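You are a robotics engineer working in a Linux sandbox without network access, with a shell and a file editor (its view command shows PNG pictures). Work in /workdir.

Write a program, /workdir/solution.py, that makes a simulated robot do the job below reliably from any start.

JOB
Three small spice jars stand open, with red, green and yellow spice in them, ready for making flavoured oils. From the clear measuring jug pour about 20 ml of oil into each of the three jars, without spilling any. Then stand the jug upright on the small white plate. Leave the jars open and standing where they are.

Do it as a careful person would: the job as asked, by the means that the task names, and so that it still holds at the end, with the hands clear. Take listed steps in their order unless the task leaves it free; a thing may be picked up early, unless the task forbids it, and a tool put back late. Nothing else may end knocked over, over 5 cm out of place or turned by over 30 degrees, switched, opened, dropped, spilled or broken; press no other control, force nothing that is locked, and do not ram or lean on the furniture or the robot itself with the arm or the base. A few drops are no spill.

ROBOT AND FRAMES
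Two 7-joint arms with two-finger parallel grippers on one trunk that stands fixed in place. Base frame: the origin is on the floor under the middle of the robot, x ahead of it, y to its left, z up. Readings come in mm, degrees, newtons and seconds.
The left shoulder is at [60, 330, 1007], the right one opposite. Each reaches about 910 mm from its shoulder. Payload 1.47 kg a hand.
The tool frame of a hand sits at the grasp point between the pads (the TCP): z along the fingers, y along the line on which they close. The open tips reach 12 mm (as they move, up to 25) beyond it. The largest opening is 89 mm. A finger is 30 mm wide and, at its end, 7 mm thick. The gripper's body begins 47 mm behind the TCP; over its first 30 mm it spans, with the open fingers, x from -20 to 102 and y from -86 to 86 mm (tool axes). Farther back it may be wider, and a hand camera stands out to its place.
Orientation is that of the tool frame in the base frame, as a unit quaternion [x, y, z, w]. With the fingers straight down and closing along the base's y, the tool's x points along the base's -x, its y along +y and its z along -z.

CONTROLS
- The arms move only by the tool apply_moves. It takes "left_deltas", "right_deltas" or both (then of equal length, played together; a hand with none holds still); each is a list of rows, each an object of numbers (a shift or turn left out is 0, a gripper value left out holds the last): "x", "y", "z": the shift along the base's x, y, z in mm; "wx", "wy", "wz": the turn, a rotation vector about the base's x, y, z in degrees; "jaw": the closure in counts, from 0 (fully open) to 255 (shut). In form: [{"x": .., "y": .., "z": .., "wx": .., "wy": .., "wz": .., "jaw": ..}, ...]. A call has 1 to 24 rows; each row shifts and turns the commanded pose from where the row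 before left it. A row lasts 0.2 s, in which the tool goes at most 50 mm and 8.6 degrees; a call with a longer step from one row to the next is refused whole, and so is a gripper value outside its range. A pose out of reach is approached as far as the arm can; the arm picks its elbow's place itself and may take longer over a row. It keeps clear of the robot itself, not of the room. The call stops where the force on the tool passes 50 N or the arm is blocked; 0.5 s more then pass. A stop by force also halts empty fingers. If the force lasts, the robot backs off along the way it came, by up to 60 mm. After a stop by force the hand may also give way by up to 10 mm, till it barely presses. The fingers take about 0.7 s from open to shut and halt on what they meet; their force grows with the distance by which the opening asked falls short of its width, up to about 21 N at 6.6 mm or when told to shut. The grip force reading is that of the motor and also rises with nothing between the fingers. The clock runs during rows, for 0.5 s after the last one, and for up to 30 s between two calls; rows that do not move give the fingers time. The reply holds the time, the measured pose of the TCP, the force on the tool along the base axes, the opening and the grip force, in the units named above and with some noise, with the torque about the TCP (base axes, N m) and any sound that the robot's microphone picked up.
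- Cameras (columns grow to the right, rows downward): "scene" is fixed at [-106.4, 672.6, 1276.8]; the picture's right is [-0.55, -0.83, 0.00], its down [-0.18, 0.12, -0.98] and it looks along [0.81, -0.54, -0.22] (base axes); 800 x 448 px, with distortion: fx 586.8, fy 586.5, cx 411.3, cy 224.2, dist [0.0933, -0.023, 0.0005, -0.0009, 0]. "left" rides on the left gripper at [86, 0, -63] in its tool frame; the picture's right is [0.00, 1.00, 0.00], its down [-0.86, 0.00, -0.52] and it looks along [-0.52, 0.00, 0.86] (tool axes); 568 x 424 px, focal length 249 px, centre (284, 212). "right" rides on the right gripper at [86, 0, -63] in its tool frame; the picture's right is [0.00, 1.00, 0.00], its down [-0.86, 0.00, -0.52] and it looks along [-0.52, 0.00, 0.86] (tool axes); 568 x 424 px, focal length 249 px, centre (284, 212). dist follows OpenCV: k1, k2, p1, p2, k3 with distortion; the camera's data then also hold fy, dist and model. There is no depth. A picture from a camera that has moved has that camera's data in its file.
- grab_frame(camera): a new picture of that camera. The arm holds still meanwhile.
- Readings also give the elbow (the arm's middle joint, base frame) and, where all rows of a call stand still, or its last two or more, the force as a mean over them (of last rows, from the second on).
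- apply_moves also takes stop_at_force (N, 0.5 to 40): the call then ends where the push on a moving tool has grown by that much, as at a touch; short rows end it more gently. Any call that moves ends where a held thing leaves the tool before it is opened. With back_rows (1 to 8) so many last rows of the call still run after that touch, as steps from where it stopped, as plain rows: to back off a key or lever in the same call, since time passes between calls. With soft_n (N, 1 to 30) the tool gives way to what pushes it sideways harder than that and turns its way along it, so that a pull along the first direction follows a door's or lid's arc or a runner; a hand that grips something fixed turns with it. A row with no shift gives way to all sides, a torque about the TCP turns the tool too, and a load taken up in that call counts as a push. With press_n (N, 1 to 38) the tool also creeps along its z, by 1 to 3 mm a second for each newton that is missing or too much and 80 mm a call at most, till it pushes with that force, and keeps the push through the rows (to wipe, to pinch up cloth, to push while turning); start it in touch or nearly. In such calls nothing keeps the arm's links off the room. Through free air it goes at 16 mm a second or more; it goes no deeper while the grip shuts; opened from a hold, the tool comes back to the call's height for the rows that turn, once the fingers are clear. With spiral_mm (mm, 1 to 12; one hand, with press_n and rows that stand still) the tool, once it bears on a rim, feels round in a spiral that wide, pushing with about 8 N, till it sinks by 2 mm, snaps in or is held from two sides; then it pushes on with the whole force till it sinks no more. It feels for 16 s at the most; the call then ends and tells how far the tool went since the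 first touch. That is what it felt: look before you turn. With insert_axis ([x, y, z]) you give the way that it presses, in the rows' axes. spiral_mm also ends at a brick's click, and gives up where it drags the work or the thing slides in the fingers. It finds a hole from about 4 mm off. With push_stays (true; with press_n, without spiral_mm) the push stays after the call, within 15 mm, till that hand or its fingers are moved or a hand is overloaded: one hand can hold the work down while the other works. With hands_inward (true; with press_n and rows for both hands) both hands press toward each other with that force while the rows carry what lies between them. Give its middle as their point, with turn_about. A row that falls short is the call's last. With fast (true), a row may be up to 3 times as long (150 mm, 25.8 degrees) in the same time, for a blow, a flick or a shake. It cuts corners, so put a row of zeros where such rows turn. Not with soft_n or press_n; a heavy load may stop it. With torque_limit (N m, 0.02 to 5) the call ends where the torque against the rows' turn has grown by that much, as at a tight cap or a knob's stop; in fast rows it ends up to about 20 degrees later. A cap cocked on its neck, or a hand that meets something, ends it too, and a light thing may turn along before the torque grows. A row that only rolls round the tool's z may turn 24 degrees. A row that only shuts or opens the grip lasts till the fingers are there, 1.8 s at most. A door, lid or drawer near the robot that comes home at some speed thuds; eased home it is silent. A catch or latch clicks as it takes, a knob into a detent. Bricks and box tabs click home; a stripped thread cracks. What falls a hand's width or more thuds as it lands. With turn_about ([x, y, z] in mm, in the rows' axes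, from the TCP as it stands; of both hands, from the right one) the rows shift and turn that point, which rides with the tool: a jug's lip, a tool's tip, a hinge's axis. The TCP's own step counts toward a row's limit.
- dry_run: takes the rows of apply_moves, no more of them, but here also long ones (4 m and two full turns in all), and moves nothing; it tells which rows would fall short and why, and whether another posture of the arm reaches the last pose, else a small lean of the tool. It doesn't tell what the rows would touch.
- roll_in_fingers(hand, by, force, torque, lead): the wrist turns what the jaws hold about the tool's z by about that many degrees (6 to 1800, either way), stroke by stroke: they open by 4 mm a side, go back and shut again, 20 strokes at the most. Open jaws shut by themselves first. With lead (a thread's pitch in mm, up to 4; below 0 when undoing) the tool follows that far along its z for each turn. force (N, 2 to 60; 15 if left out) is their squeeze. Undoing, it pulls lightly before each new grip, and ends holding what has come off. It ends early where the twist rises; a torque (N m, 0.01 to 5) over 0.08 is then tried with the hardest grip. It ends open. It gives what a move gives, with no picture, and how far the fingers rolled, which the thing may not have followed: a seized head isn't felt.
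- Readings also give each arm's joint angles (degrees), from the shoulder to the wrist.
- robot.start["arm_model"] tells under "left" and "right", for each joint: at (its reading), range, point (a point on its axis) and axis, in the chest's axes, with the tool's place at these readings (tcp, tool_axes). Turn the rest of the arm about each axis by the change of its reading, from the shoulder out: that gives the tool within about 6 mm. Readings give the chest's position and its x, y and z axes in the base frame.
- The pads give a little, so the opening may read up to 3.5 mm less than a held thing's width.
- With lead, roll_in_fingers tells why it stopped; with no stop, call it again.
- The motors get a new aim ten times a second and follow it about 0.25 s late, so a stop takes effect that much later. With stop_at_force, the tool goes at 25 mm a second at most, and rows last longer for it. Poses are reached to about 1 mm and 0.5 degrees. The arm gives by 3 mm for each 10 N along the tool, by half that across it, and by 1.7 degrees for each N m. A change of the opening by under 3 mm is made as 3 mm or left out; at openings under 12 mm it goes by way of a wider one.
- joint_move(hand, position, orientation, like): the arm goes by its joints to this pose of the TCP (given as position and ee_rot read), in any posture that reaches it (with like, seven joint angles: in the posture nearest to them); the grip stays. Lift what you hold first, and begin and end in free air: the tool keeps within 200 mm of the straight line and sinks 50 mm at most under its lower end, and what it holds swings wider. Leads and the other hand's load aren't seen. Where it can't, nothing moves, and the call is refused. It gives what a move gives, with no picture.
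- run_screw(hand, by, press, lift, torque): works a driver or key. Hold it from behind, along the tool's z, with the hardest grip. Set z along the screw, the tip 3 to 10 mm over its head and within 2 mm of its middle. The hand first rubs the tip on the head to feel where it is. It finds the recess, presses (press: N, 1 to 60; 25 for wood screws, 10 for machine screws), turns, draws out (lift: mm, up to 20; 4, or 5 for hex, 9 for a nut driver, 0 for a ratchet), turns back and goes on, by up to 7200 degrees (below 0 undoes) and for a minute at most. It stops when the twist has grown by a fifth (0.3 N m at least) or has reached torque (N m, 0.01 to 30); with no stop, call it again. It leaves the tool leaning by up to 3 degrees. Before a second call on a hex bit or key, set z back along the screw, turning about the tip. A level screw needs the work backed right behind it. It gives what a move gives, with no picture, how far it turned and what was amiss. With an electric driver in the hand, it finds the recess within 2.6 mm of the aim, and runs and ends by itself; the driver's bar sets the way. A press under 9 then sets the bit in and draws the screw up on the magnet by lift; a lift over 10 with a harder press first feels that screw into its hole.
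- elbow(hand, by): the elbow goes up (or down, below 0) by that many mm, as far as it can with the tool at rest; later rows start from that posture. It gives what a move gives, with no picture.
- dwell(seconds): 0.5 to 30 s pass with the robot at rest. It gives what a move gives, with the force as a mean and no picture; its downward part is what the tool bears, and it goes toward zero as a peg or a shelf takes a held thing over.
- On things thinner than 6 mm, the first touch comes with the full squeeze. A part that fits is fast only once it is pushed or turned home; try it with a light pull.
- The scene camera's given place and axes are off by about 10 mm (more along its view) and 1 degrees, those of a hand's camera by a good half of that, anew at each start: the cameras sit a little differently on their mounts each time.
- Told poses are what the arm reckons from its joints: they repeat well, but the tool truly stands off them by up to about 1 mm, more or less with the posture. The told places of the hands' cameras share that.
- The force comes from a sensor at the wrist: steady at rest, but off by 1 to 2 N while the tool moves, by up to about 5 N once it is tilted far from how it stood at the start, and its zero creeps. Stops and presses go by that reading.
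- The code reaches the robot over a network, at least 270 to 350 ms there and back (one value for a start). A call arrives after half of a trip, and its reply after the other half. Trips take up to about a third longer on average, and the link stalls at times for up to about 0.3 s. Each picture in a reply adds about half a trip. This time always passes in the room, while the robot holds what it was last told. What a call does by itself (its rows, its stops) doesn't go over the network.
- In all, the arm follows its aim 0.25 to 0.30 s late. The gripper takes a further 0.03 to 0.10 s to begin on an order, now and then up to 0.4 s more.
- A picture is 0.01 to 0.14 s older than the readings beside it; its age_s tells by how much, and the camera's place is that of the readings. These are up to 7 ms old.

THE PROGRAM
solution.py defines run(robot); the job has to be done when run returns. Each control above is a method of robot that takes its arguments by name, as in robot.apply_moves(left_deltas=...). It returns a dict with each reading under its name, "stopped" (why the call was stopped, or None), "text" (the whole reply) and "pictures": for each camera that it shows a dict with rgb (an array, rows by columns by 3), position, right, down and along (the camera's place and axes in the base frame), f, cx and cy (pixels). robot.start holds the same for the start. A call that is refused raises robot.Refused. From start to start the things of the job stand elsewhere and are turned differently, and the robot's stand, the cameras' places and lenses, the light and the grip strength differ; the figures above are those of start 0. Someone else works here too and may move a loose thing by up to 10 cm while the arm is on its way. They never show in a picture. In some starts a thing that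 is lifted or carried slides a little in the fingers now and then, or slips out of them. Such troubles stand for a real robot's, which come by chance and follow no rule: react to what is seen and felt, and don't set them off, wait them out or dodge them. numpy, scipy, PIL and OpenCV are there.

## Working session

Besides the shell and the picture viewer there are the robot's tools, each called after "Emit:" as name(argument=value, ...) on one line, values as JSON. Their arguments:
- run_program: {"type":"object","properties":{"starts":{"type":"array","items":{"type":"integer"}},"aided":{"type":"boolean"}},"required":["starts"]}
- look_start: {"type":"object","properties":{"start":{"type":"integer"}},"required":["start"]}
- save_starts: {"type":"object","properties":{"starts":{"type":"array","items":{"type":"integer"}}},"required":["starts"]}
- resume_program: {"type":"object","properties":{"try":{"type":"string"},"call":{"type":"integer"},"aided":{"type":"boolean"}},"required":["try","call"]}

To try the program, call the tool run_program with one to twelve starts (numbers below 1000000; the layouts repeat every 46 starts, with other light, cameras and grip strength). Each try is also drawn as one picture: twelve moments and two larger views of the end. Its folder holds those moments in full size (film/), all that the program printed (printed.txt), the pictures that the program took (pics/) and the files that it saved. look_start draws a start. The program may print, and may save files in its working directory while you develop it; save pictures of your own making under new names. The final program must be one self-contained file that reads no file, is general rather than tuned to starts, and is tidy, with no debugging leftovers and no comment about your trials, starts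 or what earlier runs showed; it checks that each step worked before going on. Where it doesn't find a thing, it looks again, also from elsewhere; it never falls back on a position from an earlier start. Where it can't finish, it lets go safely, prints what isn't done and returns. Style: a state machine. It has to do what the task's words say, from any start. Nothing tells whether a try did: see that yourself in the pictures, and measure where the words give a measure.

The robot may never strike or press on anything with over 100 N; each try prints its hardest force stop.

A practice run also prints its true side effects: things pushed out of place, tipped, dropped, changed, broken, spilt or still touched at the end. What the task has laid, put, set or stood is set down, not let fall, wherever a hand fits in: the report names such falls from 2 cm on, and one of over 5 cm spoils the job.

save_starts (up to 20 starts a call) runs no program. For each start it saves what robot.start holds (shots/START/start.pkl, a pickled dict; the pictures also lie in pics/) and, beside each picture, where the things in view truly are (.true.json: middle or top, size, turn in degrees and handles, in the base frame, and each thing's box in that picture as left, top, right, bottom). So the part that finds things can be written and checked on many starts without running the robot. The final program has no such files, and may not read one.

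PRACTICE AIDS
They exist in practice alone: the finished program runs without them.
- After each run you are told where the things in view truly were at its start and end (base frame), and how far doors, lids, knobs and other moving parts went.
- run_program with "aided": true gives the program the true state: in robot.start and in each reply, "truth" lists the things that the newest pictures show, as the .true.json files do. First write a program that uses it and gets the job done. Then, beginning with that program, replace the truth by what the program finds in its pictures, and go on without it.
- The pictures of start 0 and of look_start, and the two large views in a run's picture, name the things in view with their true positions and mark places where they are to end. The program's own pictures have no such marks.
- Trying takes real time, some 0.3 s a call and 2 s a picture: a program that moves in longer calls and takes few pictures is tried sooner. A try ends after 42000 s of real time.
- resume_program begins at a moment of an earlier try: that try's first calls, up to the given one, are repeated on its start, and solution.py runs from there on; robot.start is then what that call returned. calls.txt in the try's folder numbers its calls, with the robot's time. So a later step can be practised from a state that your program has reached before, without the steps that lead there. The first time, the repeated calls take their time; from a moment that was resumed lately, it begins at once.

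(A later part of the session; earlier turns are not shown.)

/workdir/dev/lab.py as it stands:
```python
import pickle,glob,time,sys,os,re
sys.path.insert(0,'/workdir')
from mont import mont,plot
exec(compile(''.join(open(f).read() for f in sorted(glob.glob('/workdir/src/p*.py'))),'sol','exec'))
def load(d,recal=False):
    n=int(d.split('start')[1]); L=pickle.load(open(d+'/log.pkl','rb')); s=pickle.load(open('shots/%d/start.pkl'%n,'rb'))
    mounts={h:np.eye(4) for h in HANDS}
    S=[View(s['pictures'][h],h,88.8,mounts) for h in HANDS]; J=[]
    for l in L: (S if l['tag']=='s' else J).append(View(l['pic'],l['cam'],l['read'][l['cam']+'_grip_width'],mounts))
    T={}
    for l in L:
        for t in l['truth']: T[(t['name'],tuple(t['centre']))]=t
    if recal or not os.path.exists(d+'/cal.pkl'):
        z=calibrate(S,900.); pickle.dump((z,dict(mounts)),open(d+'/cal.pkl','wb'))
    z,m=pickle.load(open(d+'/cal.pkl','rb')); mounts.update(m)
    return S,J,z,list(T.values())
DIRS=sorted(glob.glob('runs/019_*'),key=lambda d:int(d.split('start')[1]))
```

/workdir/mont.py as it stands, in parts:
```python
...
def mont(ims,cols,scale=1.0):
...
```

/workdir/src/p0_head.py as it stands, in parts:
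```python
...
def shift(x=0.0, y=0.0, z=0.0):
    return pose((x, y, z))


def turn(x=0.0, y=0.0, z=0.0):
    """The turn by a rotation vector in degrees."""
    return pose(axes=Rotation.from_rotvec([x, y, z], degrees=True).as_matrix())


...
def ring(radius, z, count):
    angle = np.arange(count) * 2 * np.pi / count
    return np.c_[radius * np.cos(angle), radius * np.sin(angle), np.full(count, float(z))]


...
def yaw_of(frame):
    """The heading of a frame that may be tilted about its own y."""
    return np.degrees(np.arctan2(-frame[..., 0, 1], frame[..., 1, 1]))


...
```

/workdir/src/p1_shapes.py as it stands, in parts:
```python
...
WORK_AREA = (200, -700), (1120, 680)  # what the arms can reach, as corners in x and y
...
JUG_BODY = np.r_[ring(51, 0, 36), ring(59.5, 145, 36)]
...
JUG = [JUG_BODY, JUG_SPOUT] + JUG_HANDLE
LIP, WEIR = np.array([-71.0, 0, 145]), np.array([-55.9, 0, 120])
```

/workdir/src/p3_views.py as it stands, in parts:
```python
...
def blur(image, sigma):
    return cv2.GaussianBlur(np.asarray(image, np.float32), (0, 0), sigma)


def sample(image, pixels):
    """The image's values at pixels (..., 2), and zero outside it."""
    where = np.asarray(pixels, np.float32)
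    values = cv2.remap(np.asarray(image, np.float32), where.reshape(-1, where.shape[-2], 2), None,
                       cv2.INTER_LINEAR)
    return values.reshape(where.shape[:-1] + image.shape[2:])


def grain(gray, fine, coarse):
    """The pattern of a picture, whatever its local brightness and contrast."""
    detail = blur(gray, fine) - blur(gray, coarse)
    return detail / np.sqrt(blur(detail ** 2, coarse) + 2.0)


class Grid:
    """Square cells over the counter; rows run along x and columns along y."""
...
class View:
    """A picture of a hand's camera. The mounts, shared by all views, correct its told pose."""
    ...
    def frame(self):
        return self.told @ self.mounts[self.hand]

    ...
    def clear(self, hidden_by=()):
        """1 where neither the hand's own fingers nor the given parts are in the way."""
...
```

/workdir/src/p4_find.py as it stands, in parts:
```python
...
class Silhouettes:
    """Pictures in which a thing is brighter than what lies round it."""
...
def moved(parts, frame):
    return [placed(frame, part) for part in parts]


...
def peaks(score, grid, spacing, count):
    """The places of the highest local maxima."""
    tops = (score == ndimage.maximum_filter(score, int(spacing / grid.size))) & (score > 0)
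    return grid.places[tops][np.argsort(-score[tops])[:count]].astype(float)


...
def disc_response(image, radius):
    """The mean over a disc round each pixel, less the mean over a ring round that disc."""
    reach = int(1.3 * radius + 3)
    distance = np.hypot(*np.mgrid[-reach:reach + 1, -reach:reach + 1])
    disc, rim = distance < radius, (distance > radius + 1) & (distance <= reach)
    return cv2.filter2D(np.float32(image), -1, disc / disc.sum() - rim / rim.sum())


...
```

View /workdir/v/a.png

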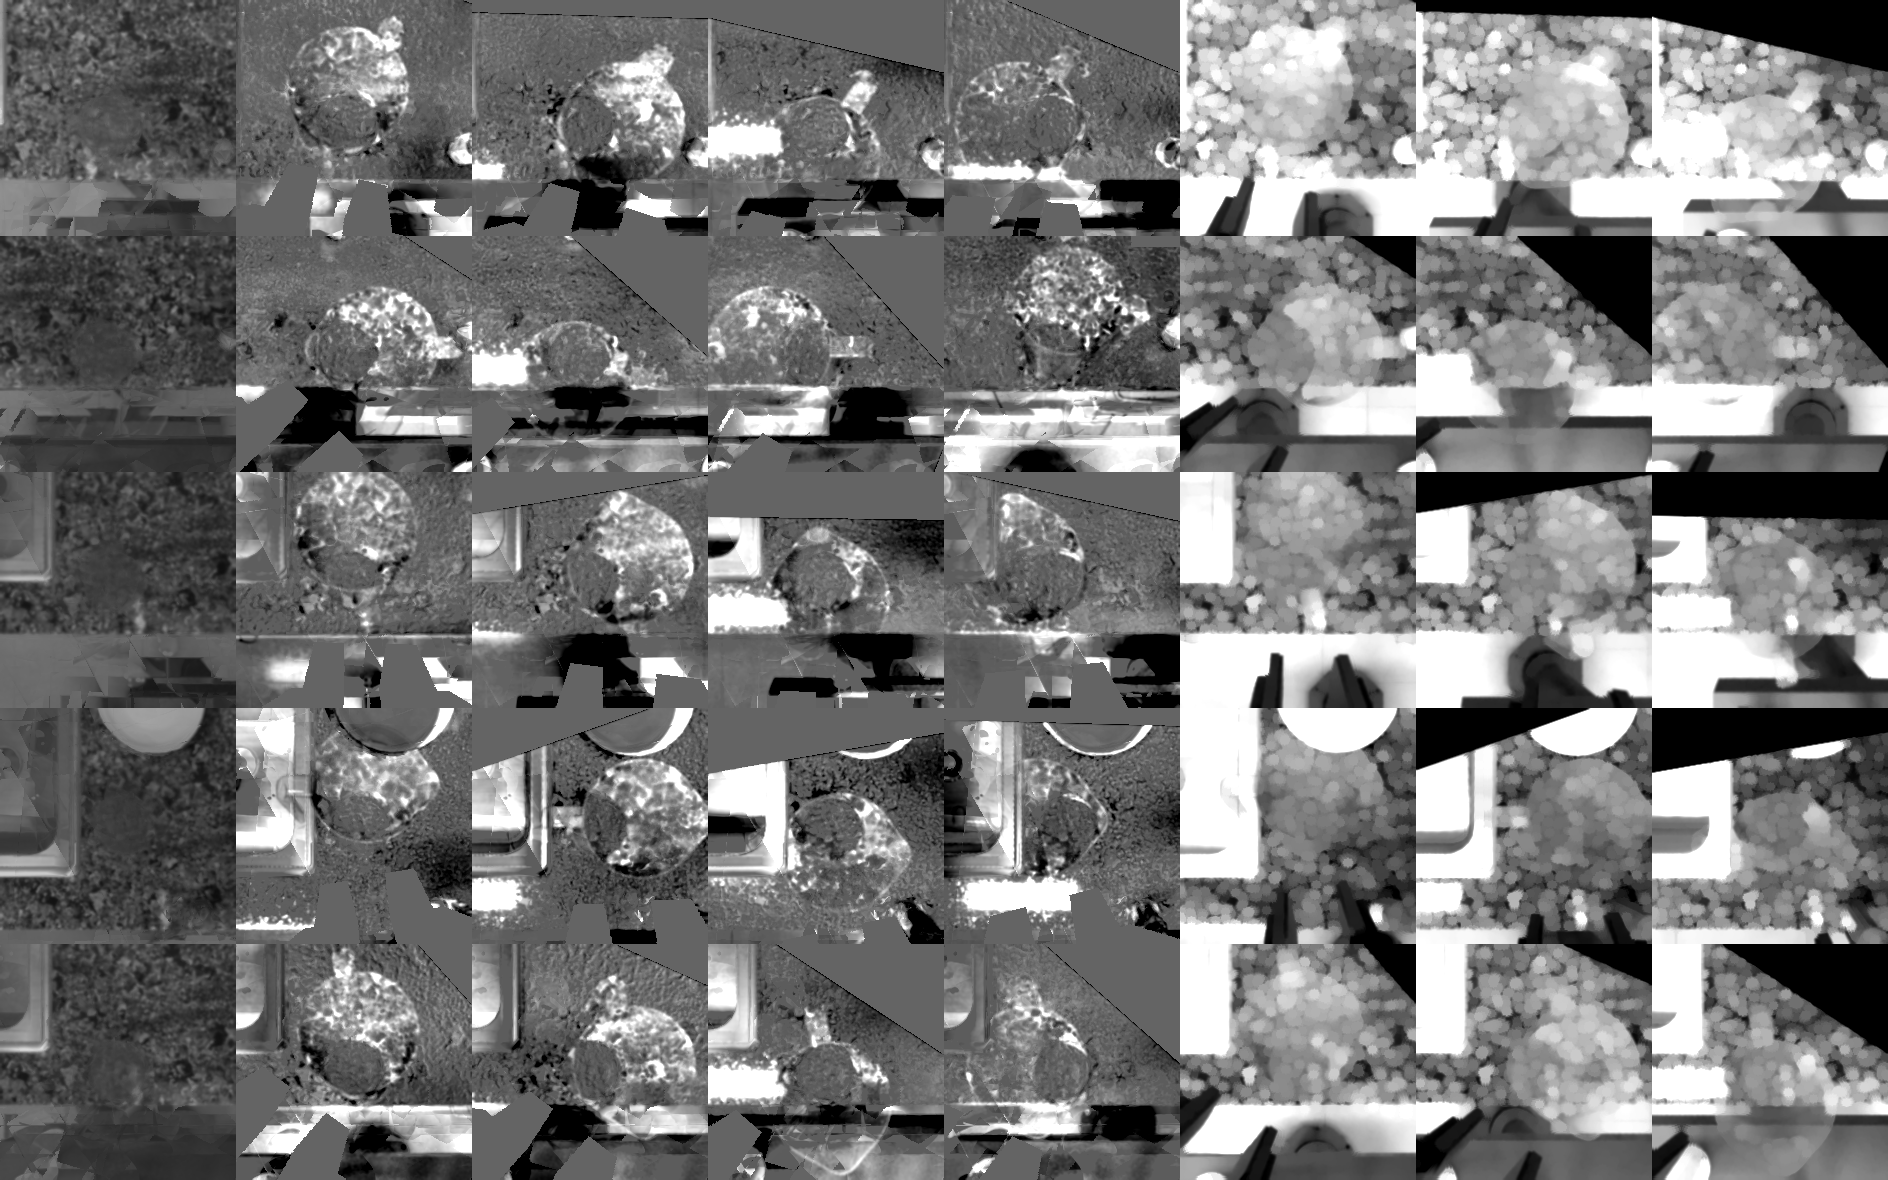

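```bash
cd /workdir
cat > src/p5_counter.py <<'E'

class Overhead:
    """A view redrawn on the plane of the counter, where the stone looks alike in all views."""

    GRID = Grid(*WORK_AREA, 2.0)

    def __init__(self, view, level):
        self.view, self.level, self.eye = view, level, view.frame[:3, 3]
        pixels = view.project(self.GRID.at(level))
        gray = sample(view.gray, pixels)
        self.seen = cv2.erode(np.uint8(sample(view.clear(), pixels) > 0.99), np.ones((5, 5))) > 0
        self.seen &= norm(self.GRID.places - self.eye[:2], axis=2) < 2.2 * (self.eye[2] - level)
        self.grain = grain(gray, 1, 3) * self.seen
        self.gray = np.log(blur(gray, 1) + 5)
        self.likeness = np.zeros_like(self.gray)

    def project(self, points):
        scale = (self.eye[2] - self.level) / np.maximum(self.eye[2] - points[..., 2:], 10)
        return self.GRID.pixels(self.eye + (points - self.eye) * scale)

    cover = View.cover

    def compare(self, other):
        """Note in both views where they show the same pattern."""
        both, mine, theirs = (cv2.blur(a.grain * b.grain, (11, 11))
                              for a, b in ((self, other), (self, self), (other, other)))
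        likeness = both / np.sqrt(np.maximum(mine, 0.5) * np.maximum(theirs, 0.5))
        for overhead in (self, other):
            overhead.likeness = np.maximum(overhead.likeness, likeness)

    def bare(self):
        """Where the line of sight reaches the counter."""
        disc = cv2.getStructuringElement(cv2.MORPH_ELLIPSE, (13, 13))
        return cv2.morphologyEx(np.uint8(self.likeness > 0.6), cv2.MORPH_OPEN, disc) > 0


class Counter:
    """The top of the counter, as all views so far show it."""

    def __init__(self, level):
        self.level, self.overheads = level, []

    def add(self, view):
        new = Overhead(view, self.level)
        for old in self.overheads:
            new.compare(old)
        self.overheads.append(new)
        return new

    def stone(self, hidden_by=()):
        """How the counter looks with nothing in the way, and where that is known."""
        stack = np.sort([np.where(o.seen & ~o.cover(hidden_by), o.gray, np.inf)
                         for o in self.overheads], axis=0)
        count = np.isfinite(stack).sum(0)
        stone = np.take_along_axis(stack, (0.4 * count).astype(int)[None], 0)[0]
        return np.where(count > 0, stone, 0), count > 0

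    def even_out(self):
        """Bring all views to the same brightness."""
        bare = [overhead.bare() for overhead in self.overheads]
        for first in (True, False):
            stone = 0.0 if first else self.stone()[0]
            for overhead, where in zip(self.overheads, bare):
                if where.any():
                    overhead.gray -= np.median((overhead.gray - stone)[where])
        self.top = cv2.morphologyEx(np.uint8(np.any(bare, 0)), cv2.MORPH_CLOSE, np.ones((61, 61))) > 0

    def haze(self, overheads, jars, jug=None):
        """How much lighter than the stone these views are, and where that tells something."""
        around = [] if jug is None else moved([part * [1.04, 1.06, 1] for part in JUG], jug)
        stone, known = self.stone(jars + around)
        known &= self.top & (stone < 0.7)
        stone = np.where(known, stone, 0)
        images = [np.clip(o.gray - stone, -0.1, 0.3) for o in overheads]
        return images, [self.top & o.seen & (o.gray < 0.8) & ~o.cover(jars) for o in overheads]

    def spot_jug(self, overheads, jars):
        """Places at which the stone shows through a round haze, with a dull patch below it."""
        grid, rim, base, count = Grid(*WORK_AREA, 5.0), 0.0, 0.0, 0.5
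        for overhead, image, mask in zip(overheads, *self.haze(overheads, jars)):
            pixels = overhead.project(grid.at(self.level + 110))
            rim = rim + sample(image * mask * (overhead.likeness > 0.4), pixels)
            count = count + sample(mask, pixels)
        stone, known = self.stone(jars)
        rough = blur(np.abs(stone - blur(stone, 4)), 3)
        dull = np.clip(1 - rough / np.median(rough[self.top]), 0, 1) * (np.abs(blur(stone,4) - 0.15) < 0.45)
        base = sample(dull * known, Overhead.GRID.pixels(grid.places))
        self.dbg = rim / count, base
        score = np.sqrt(np.maximum(disc_response(rim / count, 58 / grid.size), 0)
                        * np.maximum(disc_response(base, 50 / grid.size), 0))
        self.score = score
        return peaks(score, grid, 80, 3)

    def standing(self, x, y, yaw):
        return shift(x, y, self.level) @ turn(z=yaw)

    def fit_jug(self, overheads, jars, place):
        """The pose of the jug that stands near a place, and how clear its outline is."""
        layers = self.haze(overheads, jars)
        for width in (5.0, 2.5):
            place = Silhouettes(overheads, *layers, width).fit(
                lambda xy: moved([JUG_BODY], self.standing(*xy, 0)), place, width)[0]
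        edges = Silhouettes(overheads, *layers, 2.5)
        yaws = np.arange(0, 360, 3.0)
        scores = [edges.contrast(moved(JUG, self.standing(*place, yaw))) for yaw in yaws]
        self.scores = np.array(scores)
        values = np.r_[place, yaws[np.argmax(scores)]]
        edges = Silhouettes(overheads, *self.haze(overheads, jars, self.standing(*values)), 1.5)
        values, contrast = edges.fit(lambda x: moved(JUG, self.standing(*x)), values, 1.5)
        return self.standing(*values), contrast

E
cat >> dev/lab.py <<'E'
def true_jug(T):
    t=[t for t in T if 'jug' in t['name']][0]; a=np.radians(t['yaw']); return np.r_[np.array(t['centre'][:2])-16*np.array([np.cos(a),np.sin(a)]),t['yaw']]
def jar_parts(T,z): return [np.r_[ring(24,0,12),ring(24,100,12)]+[*t['centre'][:2],z] for t in T if t['name']=='spice jar']
wrap=lambda a:(a+180)%360-180
E
cat > t12.py <<'E'
exec(open('dev/lab.py').read())
out=[]
for d in DIRS:
    S,J,z,T=load(d); t0=time.time(); tj=true_jug(T); jars=jar_parts(T,z)
    C=Counter(z); O=[C.add(v) for v in S]; C.even_out(); P=C.spot_jug(O,jars); t1=time.time()
    sc=sample(C.score,Grid(*WORK_AREA,5.).pixels(P))
    O=[C.add(v) for v in J]; C.even_out(); F,c=C.fit_jug(O,jars,P[0]); s=C.scores-np.median(C.scores); k=s.argmax(); sec=np.roll(s,-k)[6:-5].max()
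    print(d[14:],(P[0]-tj[:2]).round(),sc.round(3),(F[:2,3]-tj[:2]).round(1),round(wrap(yaw_of(F)-tj[2]),1),round(c,3),round(s.max(),4),round(sec/s.max(),2),round(t1-t0,1),round(time.time()-t1,1))
    out+=[np.uint8(np.clip(60+C.dbg[0]*900,0,255))[::-1,::-1],np.uint8(C.dbg[1]*255)[::-1,::-1]]
cv2.imwrite('v/a.png',mont(out,6,1))
E
python t12.py
```

```text
1 [ 30. -10.] [0.108 0.074 0.072] [35.1 -1.3] 91.8 0.02 0.0091 0.59 0.6 0.8
5 [22.  3.] [0.137 0.107 0.079] [17.2 11.4] 37.0 0.016 0.0048 0.82 0.5 0.6
8 [15.  3.] [0.147 0.088 0.086] [1.2 1. ] -1.2 0.04 0.0203 0.79 0.4 0.5
11 [18.  9.] [0.145 0.123 0.064] [6.3 8.7] -117.9 0.026 0.0125 0.86 0.5 0.7
13 [18.  3.] [0.161 0.071 0.067] [ 34.4 -25.5] 53.7 0.013 0.0074 0.56 0.4 0.5
16 [-216. -133.] [0.162 0.119 0.105] [-223.1 -118.2] 87.0 0.01 0.0053 0.63 0.5 0.9
23 [-175. -536.] [0.105 0.09  0.083] [-215.2 -501.1] -105.3 0.004 0.0015 0.48 0.4 0.7
28 [21.  2.] [0.128 0.073 0.071] [32.3 -5.9] -108.0 0.017 0.0072 0.51 0.5 0.7
31 [16. -4.] [0.169 0.08  0.06 ] [22.9 -6.9] -179.4 0.015 0.0083 0.65 0.4 0.6
32 [22. 11.] [0.099 0.087 0.069] [49.4 24.4] 167.3 0.016 0.0062 0.89 0.5 0.7
44 [20. 20.] [0.128 0.06  0.059] [0.4 0.1] 1.4 0.049 0.0188 0.17 0.4 0.7
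45 [120. 241.] [0.093 0.086 0.059] [117.6 203.9] -134.0 0.017 0.0032 0.82 0.4 0.7
```

View /workdir/v/a.png

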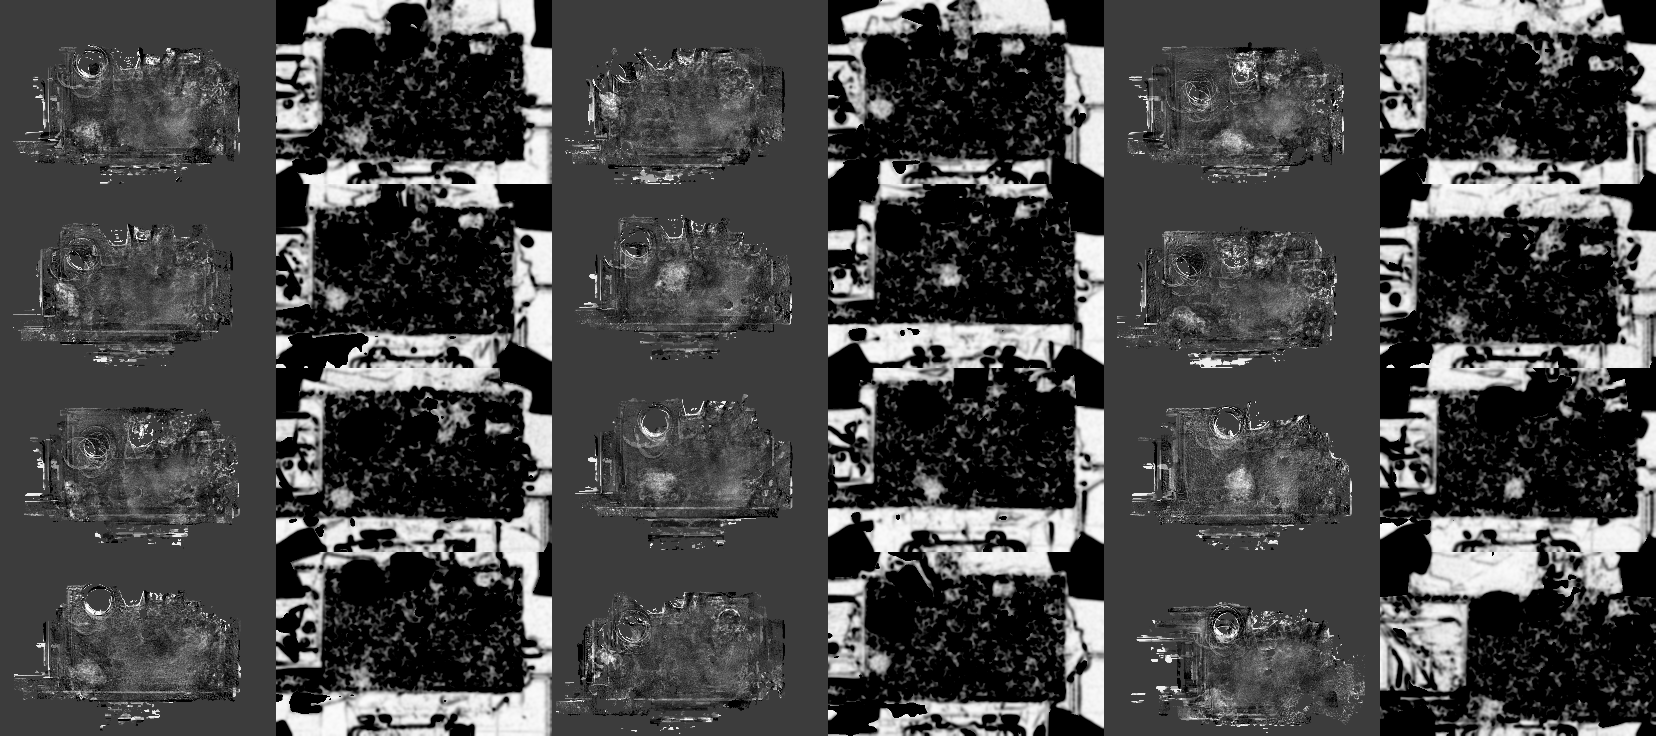

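```bash
cd /workdir; python - <<'E'
s=open('src/p5_counter.py').read()
a=s.index('    def spot_jug'); b=s.index('    def standing')
s=s[:a]+'''    def spot_jug(self, overheads, jars, grid, width):
        """The places of the grid at which these views best show the outline of the jug's body."""
        on_top = sample(self.top, Overhead.GRID.pixels(grid.places)) > 0.5
        feet, rims = grid.at(self.level)[on_top], grid.at(self.level + LIP[2])[on_top]
        normals, total, count = np.float32(ring(1, 0, 32)[:, :2]), 0.0, 32.0
        for overhead, image, mask in zip(overheads, *self.haze(overheads, jars)):
            weight = blur(mask, width) ** 4
            down, right = np.gradient(blur(image, width)) * weight * 2 * width
            foot, rim = (np.float32(overhead.project(points))[:, None] for points in (feet, rims))
            near = overhead.eye[2] - self.level
            small, large = np.float32([51, 59.5 * near / (near - LIP[2])]) / Overhead.GRID.size
            at_rim = ((rim - foot)[:, 0] @ normals.T > small - large)[..., None]
            edge = sample(np.dstack([right, down, weight]),
                          np.where(at_rim, rim + large * normals, foot + small * normals))
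            step = -(edge[..., 0] * normals[:, 0] + edge[..., 1] * normals[:, 1])
            total, count = total + np.clip(step, -0.06, 0.06).sum(1), count + edge[..., 2].sum(1)
        score = np.zeros(on_top.shape)
        score[on_top] = total / np.sqrt(count)
        self.score = score
        return peaks(score, grid, 60, 3)

'''+s[b:]
s=s.replace('''        layers = self.haze(overheads, jars)
        for width in (5.0, 2.5):
            place = Silhouettes(overheads, *layers, width).fit(
                lambda xy: moved([JUG_BODY], self.standing(*xy, 0)), place, width)[0]
        edges = Silhouettes(overheads, *layers, 2.5)
''','''        place = self.spot_jug(overheads, jars, Grid(place - 130, place + 130, 2.5), 2.5)[0]
        edges = Silhouettes(overheads, *self.haze(overheads, jars), 2.5)
''')
open('src/p5_counter.py','w').write(s)
E
cat > t12.py <<'E'
exec(open('dev/lab.py').read())
out=[]
for d in DIRS:
    S,J,z,T=load(d); t0=time.time(); tj=true_jug(T); jars=jar_parts(T,z); G=Grid(*WORK_AREA,5.)
    C=Counter(z); O=[C.add(v) for v in S]; C.even_out(); P=C.spot_jug(O,jars,G,3.); t1=time.time()
    sc=sample(C.score,G.pixels(P)); out+=[np.uint8(np.clip(60+C.score*500,0,255))[::-1,::-1]]
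    O=[C.add(v) for v in J]; C.even_out(); F,c=C.fit_jug(O,jars,P[0]); s=C.scores-np.median(C.scores); k=s.argmax(); sec=np.roll(s,-k)[6:-5].max()
    print(d[14:],(P[0]-tj[:2]).round(),sc.round(3),(F[:2,3]-tj[:2]).round(1),round(wrap(yaw_of(F)-tj[2]),1),round(c,3),round(s.max(),4),round(sec/s.max(),2),round(t1-t0,1),round(time.time()-t1,1))
cv2.imwrite('v/a.png',mont(out,6,1))
E
python t12.py
```

```text
Traceback (most recent call last):
  File "/workdir/t12.py", line 7, in <module>
    O=[C.add(v) for v in J]; C.even_out(); F,c=C.fit_jug(O,jars,P[0]); s=C.scores-np.median(C.scores); k=s.argmax(); sec=np.roll(s,-k)[6:-5].max()
                                               ~~~~~~~~~^^^^^^^^^^^^^
  File "sol", line 663, in fit_jug
IndexError: index 0 is out of bounds for axis 0 with size 0
```

```bash
cd /workdir; sed -i 's/C.fit_jug(O,jars,P\[0\])/C.fit_jug(O,jars,tj[:2]+20)/' t12.py; python t12.py
```

```text
1 [ 440. -195.] [0.473 0.333 0.26 ] [ 1.5 -1.8] 0.7 0.055 0.0167 0.35 1.0 0.8
5 [ 302. -222.] [0.365 0.258 0.248] [-26.5 110.1] -37.7 0.01 0.0043 0.75 0.9 0.8
8 [390. -52.] [0.501 0.444 0.24 ] [13.1 13.3] -8.8 0.027 0.0181 0.53 0.9 0.7
11 [ 378. -251.] [0.484 0.244 0.211] [-82.5  80.3] 40.7 0.017 0.0041 0.88 0.9 0.8
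13 [3. 3.] [0.417 0.333 0.243] [-1.   0.4] 0.4 0.058 0.0304 0.4 0.9 0.6
16 [ 349. -243.] [0.441 0.416 0.267] [ 0.6 -1.2] -0.6 0.058 0.0233 0.5 0.9 0.8
23 [ 325. -346.] [0.46  0.223 0.218] [3.  1.7] -116.7 0.028 0.0067 0.76 0.9 0.8
28 [6. 2.] [0.424 0.331 0.324] [2.2 0.5] -1.0 0.045 0.0251 0.34 0.9 0.8
31 [ 411. -109.] [0.465 0.444 0.365] [ 2.6 -1.8] 1.5 0.05 0.0234 0.39 0.9 0.8
32 [ 477. -204.] [0.363 0.31  0.268] [-0.2  2.2] 10.1 0.056 0.0141 0.56 0.8 0.8
44 [ 350. -200.] [0.278 0.227 0.196] [ 10.8 127.4] -3.9 0.018 0.0037 0.63 0.8 0.7
45 [ 480. -234.] [0.522 0.401 0.321] [ 2.1 -0.9] 1.0 0.046 0.0156 0.49 0.9 0.8
```

View /workdir/v/a.png

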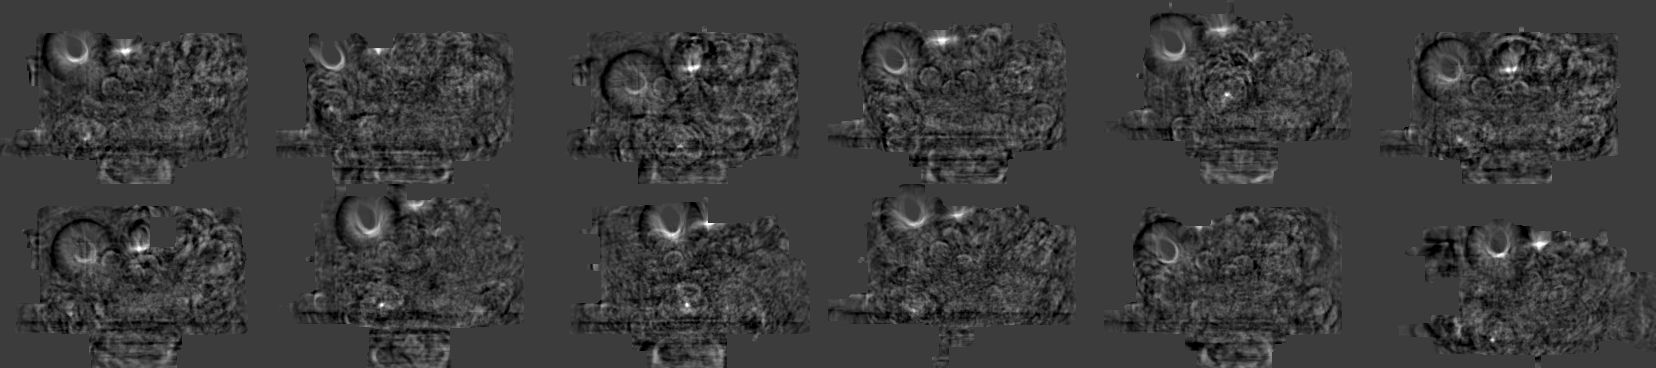

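```bash
cd /workdir; cat > t13.py <<'E'
exec(open('dev/lab.py').read())
out=[]
for d in DIRS:
    S,J,z,T=load(d); t0=time.time(); tj=true_jug(T); jars=jar_parts(T,z); G=Overhead.GRID
    C=Counter(z); O=[C.add(v) for v in S]; C.even_out()
    W=[np.float32(o.seen&~o.cover(jars)&(blur(o.gray,3)<.7)) for o in O]; n=sum(W)+1e-3
    det=sum((o.gray-blur(o.gray,4))*w for o,w in zip(O,W))/n; rough=blur(np.abs(det),2); rough/=np.median(rough[C.top])
    g=sum(o.grain*w for o,w in zip(O,W)); e=sum(o.grain**2*w for o,w in zip(O,W)); coh=blur(g*g-e,3)/blur(np.maximum(n-1,0)*e+1e-3,3)
    rgb=sum(np.log(blur(sample(o.view.rgb,o.view.project(G.at(z))),1)+5)*w[...,None] for o,w in zip(O,W))/n[...,None]
    gr=blur(rgb@np.float32([-.6,1,-.4]),2); gr-=np.median(gr[C.top])
    c=G.pixels(tj[:2])
    for im in (rough*150,coh*255,100+gr*2500):
        im=np.uint8(np.clip(im,0,255)); im=cv2.cvtColor(cv2.getRectSubPix(im,(200,200),tuple(c)),8); cv2.circle(im,(100,100),26,(0,0,255)); out.append(im[::-1,::-1])
cv2.imwrite('v/a.png',mont(out,9,1))
E
python t13.py
```

```text
(no output)
```

View /workdir/v/a.png

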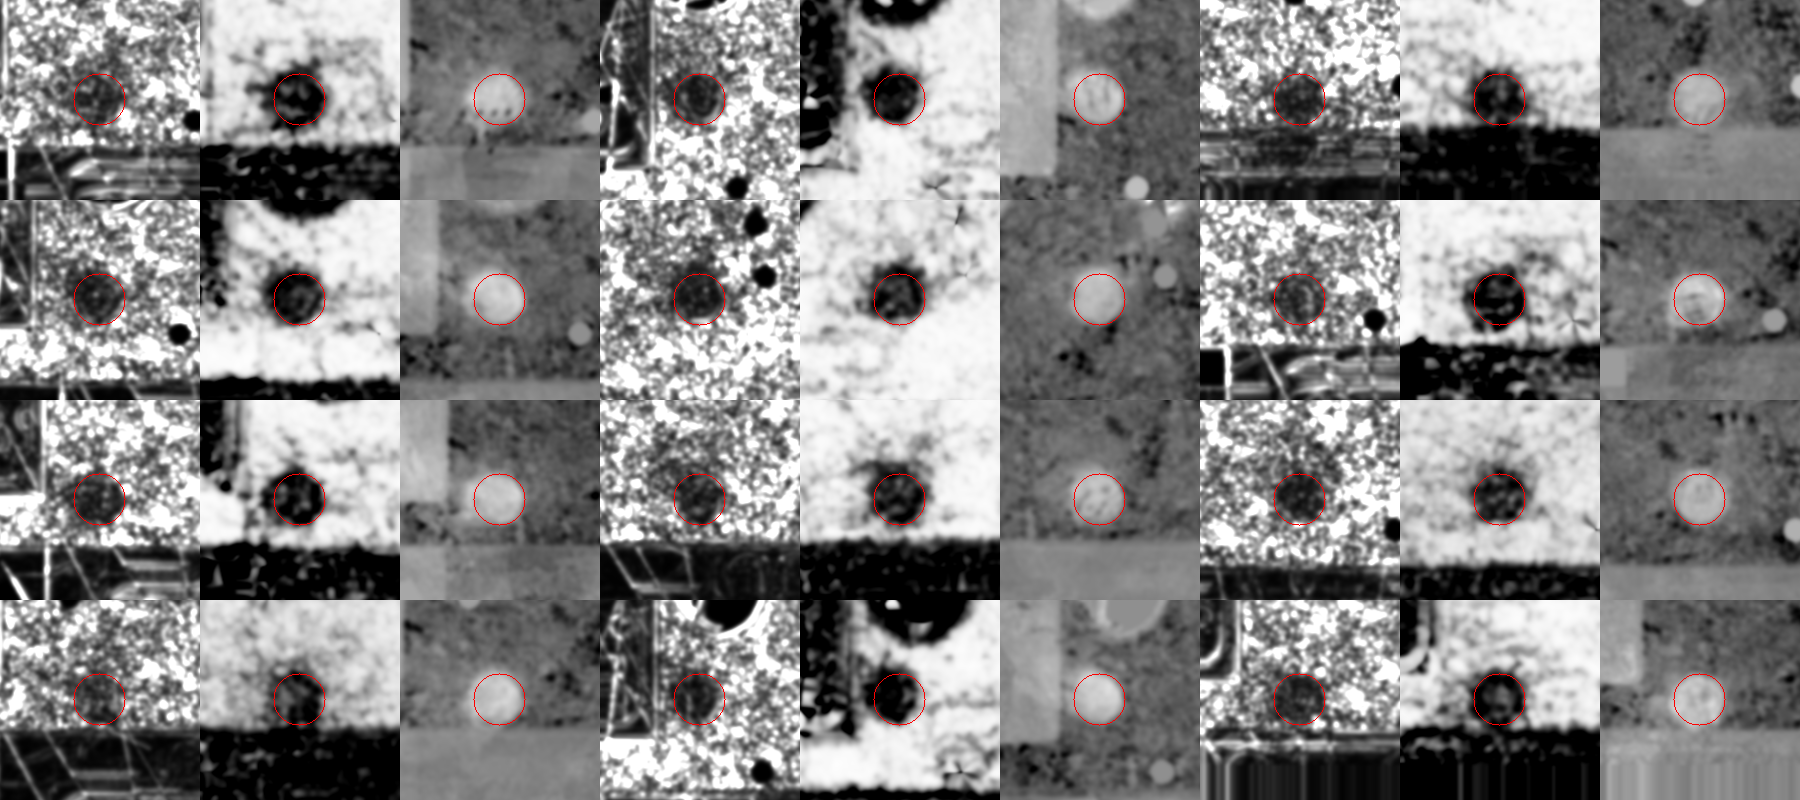

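```bash
cd /workdir
cat > t14.py <<'E'
exec(open('dev/lab.py').read())
out=[]
for d in DIRS:
    S,J,z,T=load(d)
    for v in (J[0],J[-1]):
        gr=np.log(blur(v.rgb,1.5)+5)@np.float32([-.6,1,-.4]); gr-=np.median(gr)
        out.append(np.uint8(np.clip(100+gr*2000,0,255))[:270,130:440])
L=pickle.load(open('runs/007_start7/log.pkl','rb'))
for l in L:
    if l['tag'] in('lift2','t55','t62','t69.6','t70.4','t72.0'):
        gr=np.log(blur(l['pic']['rgb'],1.0)+5)@np.float32([-.6,1,-.4]); gr-=np.median(gr)
        out.append(np.uint8(np.clip(100+gr*1500,0,255))[:270,130:440])
cv2.imwrite('v/a.png',mont(out,6,1))
E
python t14.py
```

```text
(no output)
```

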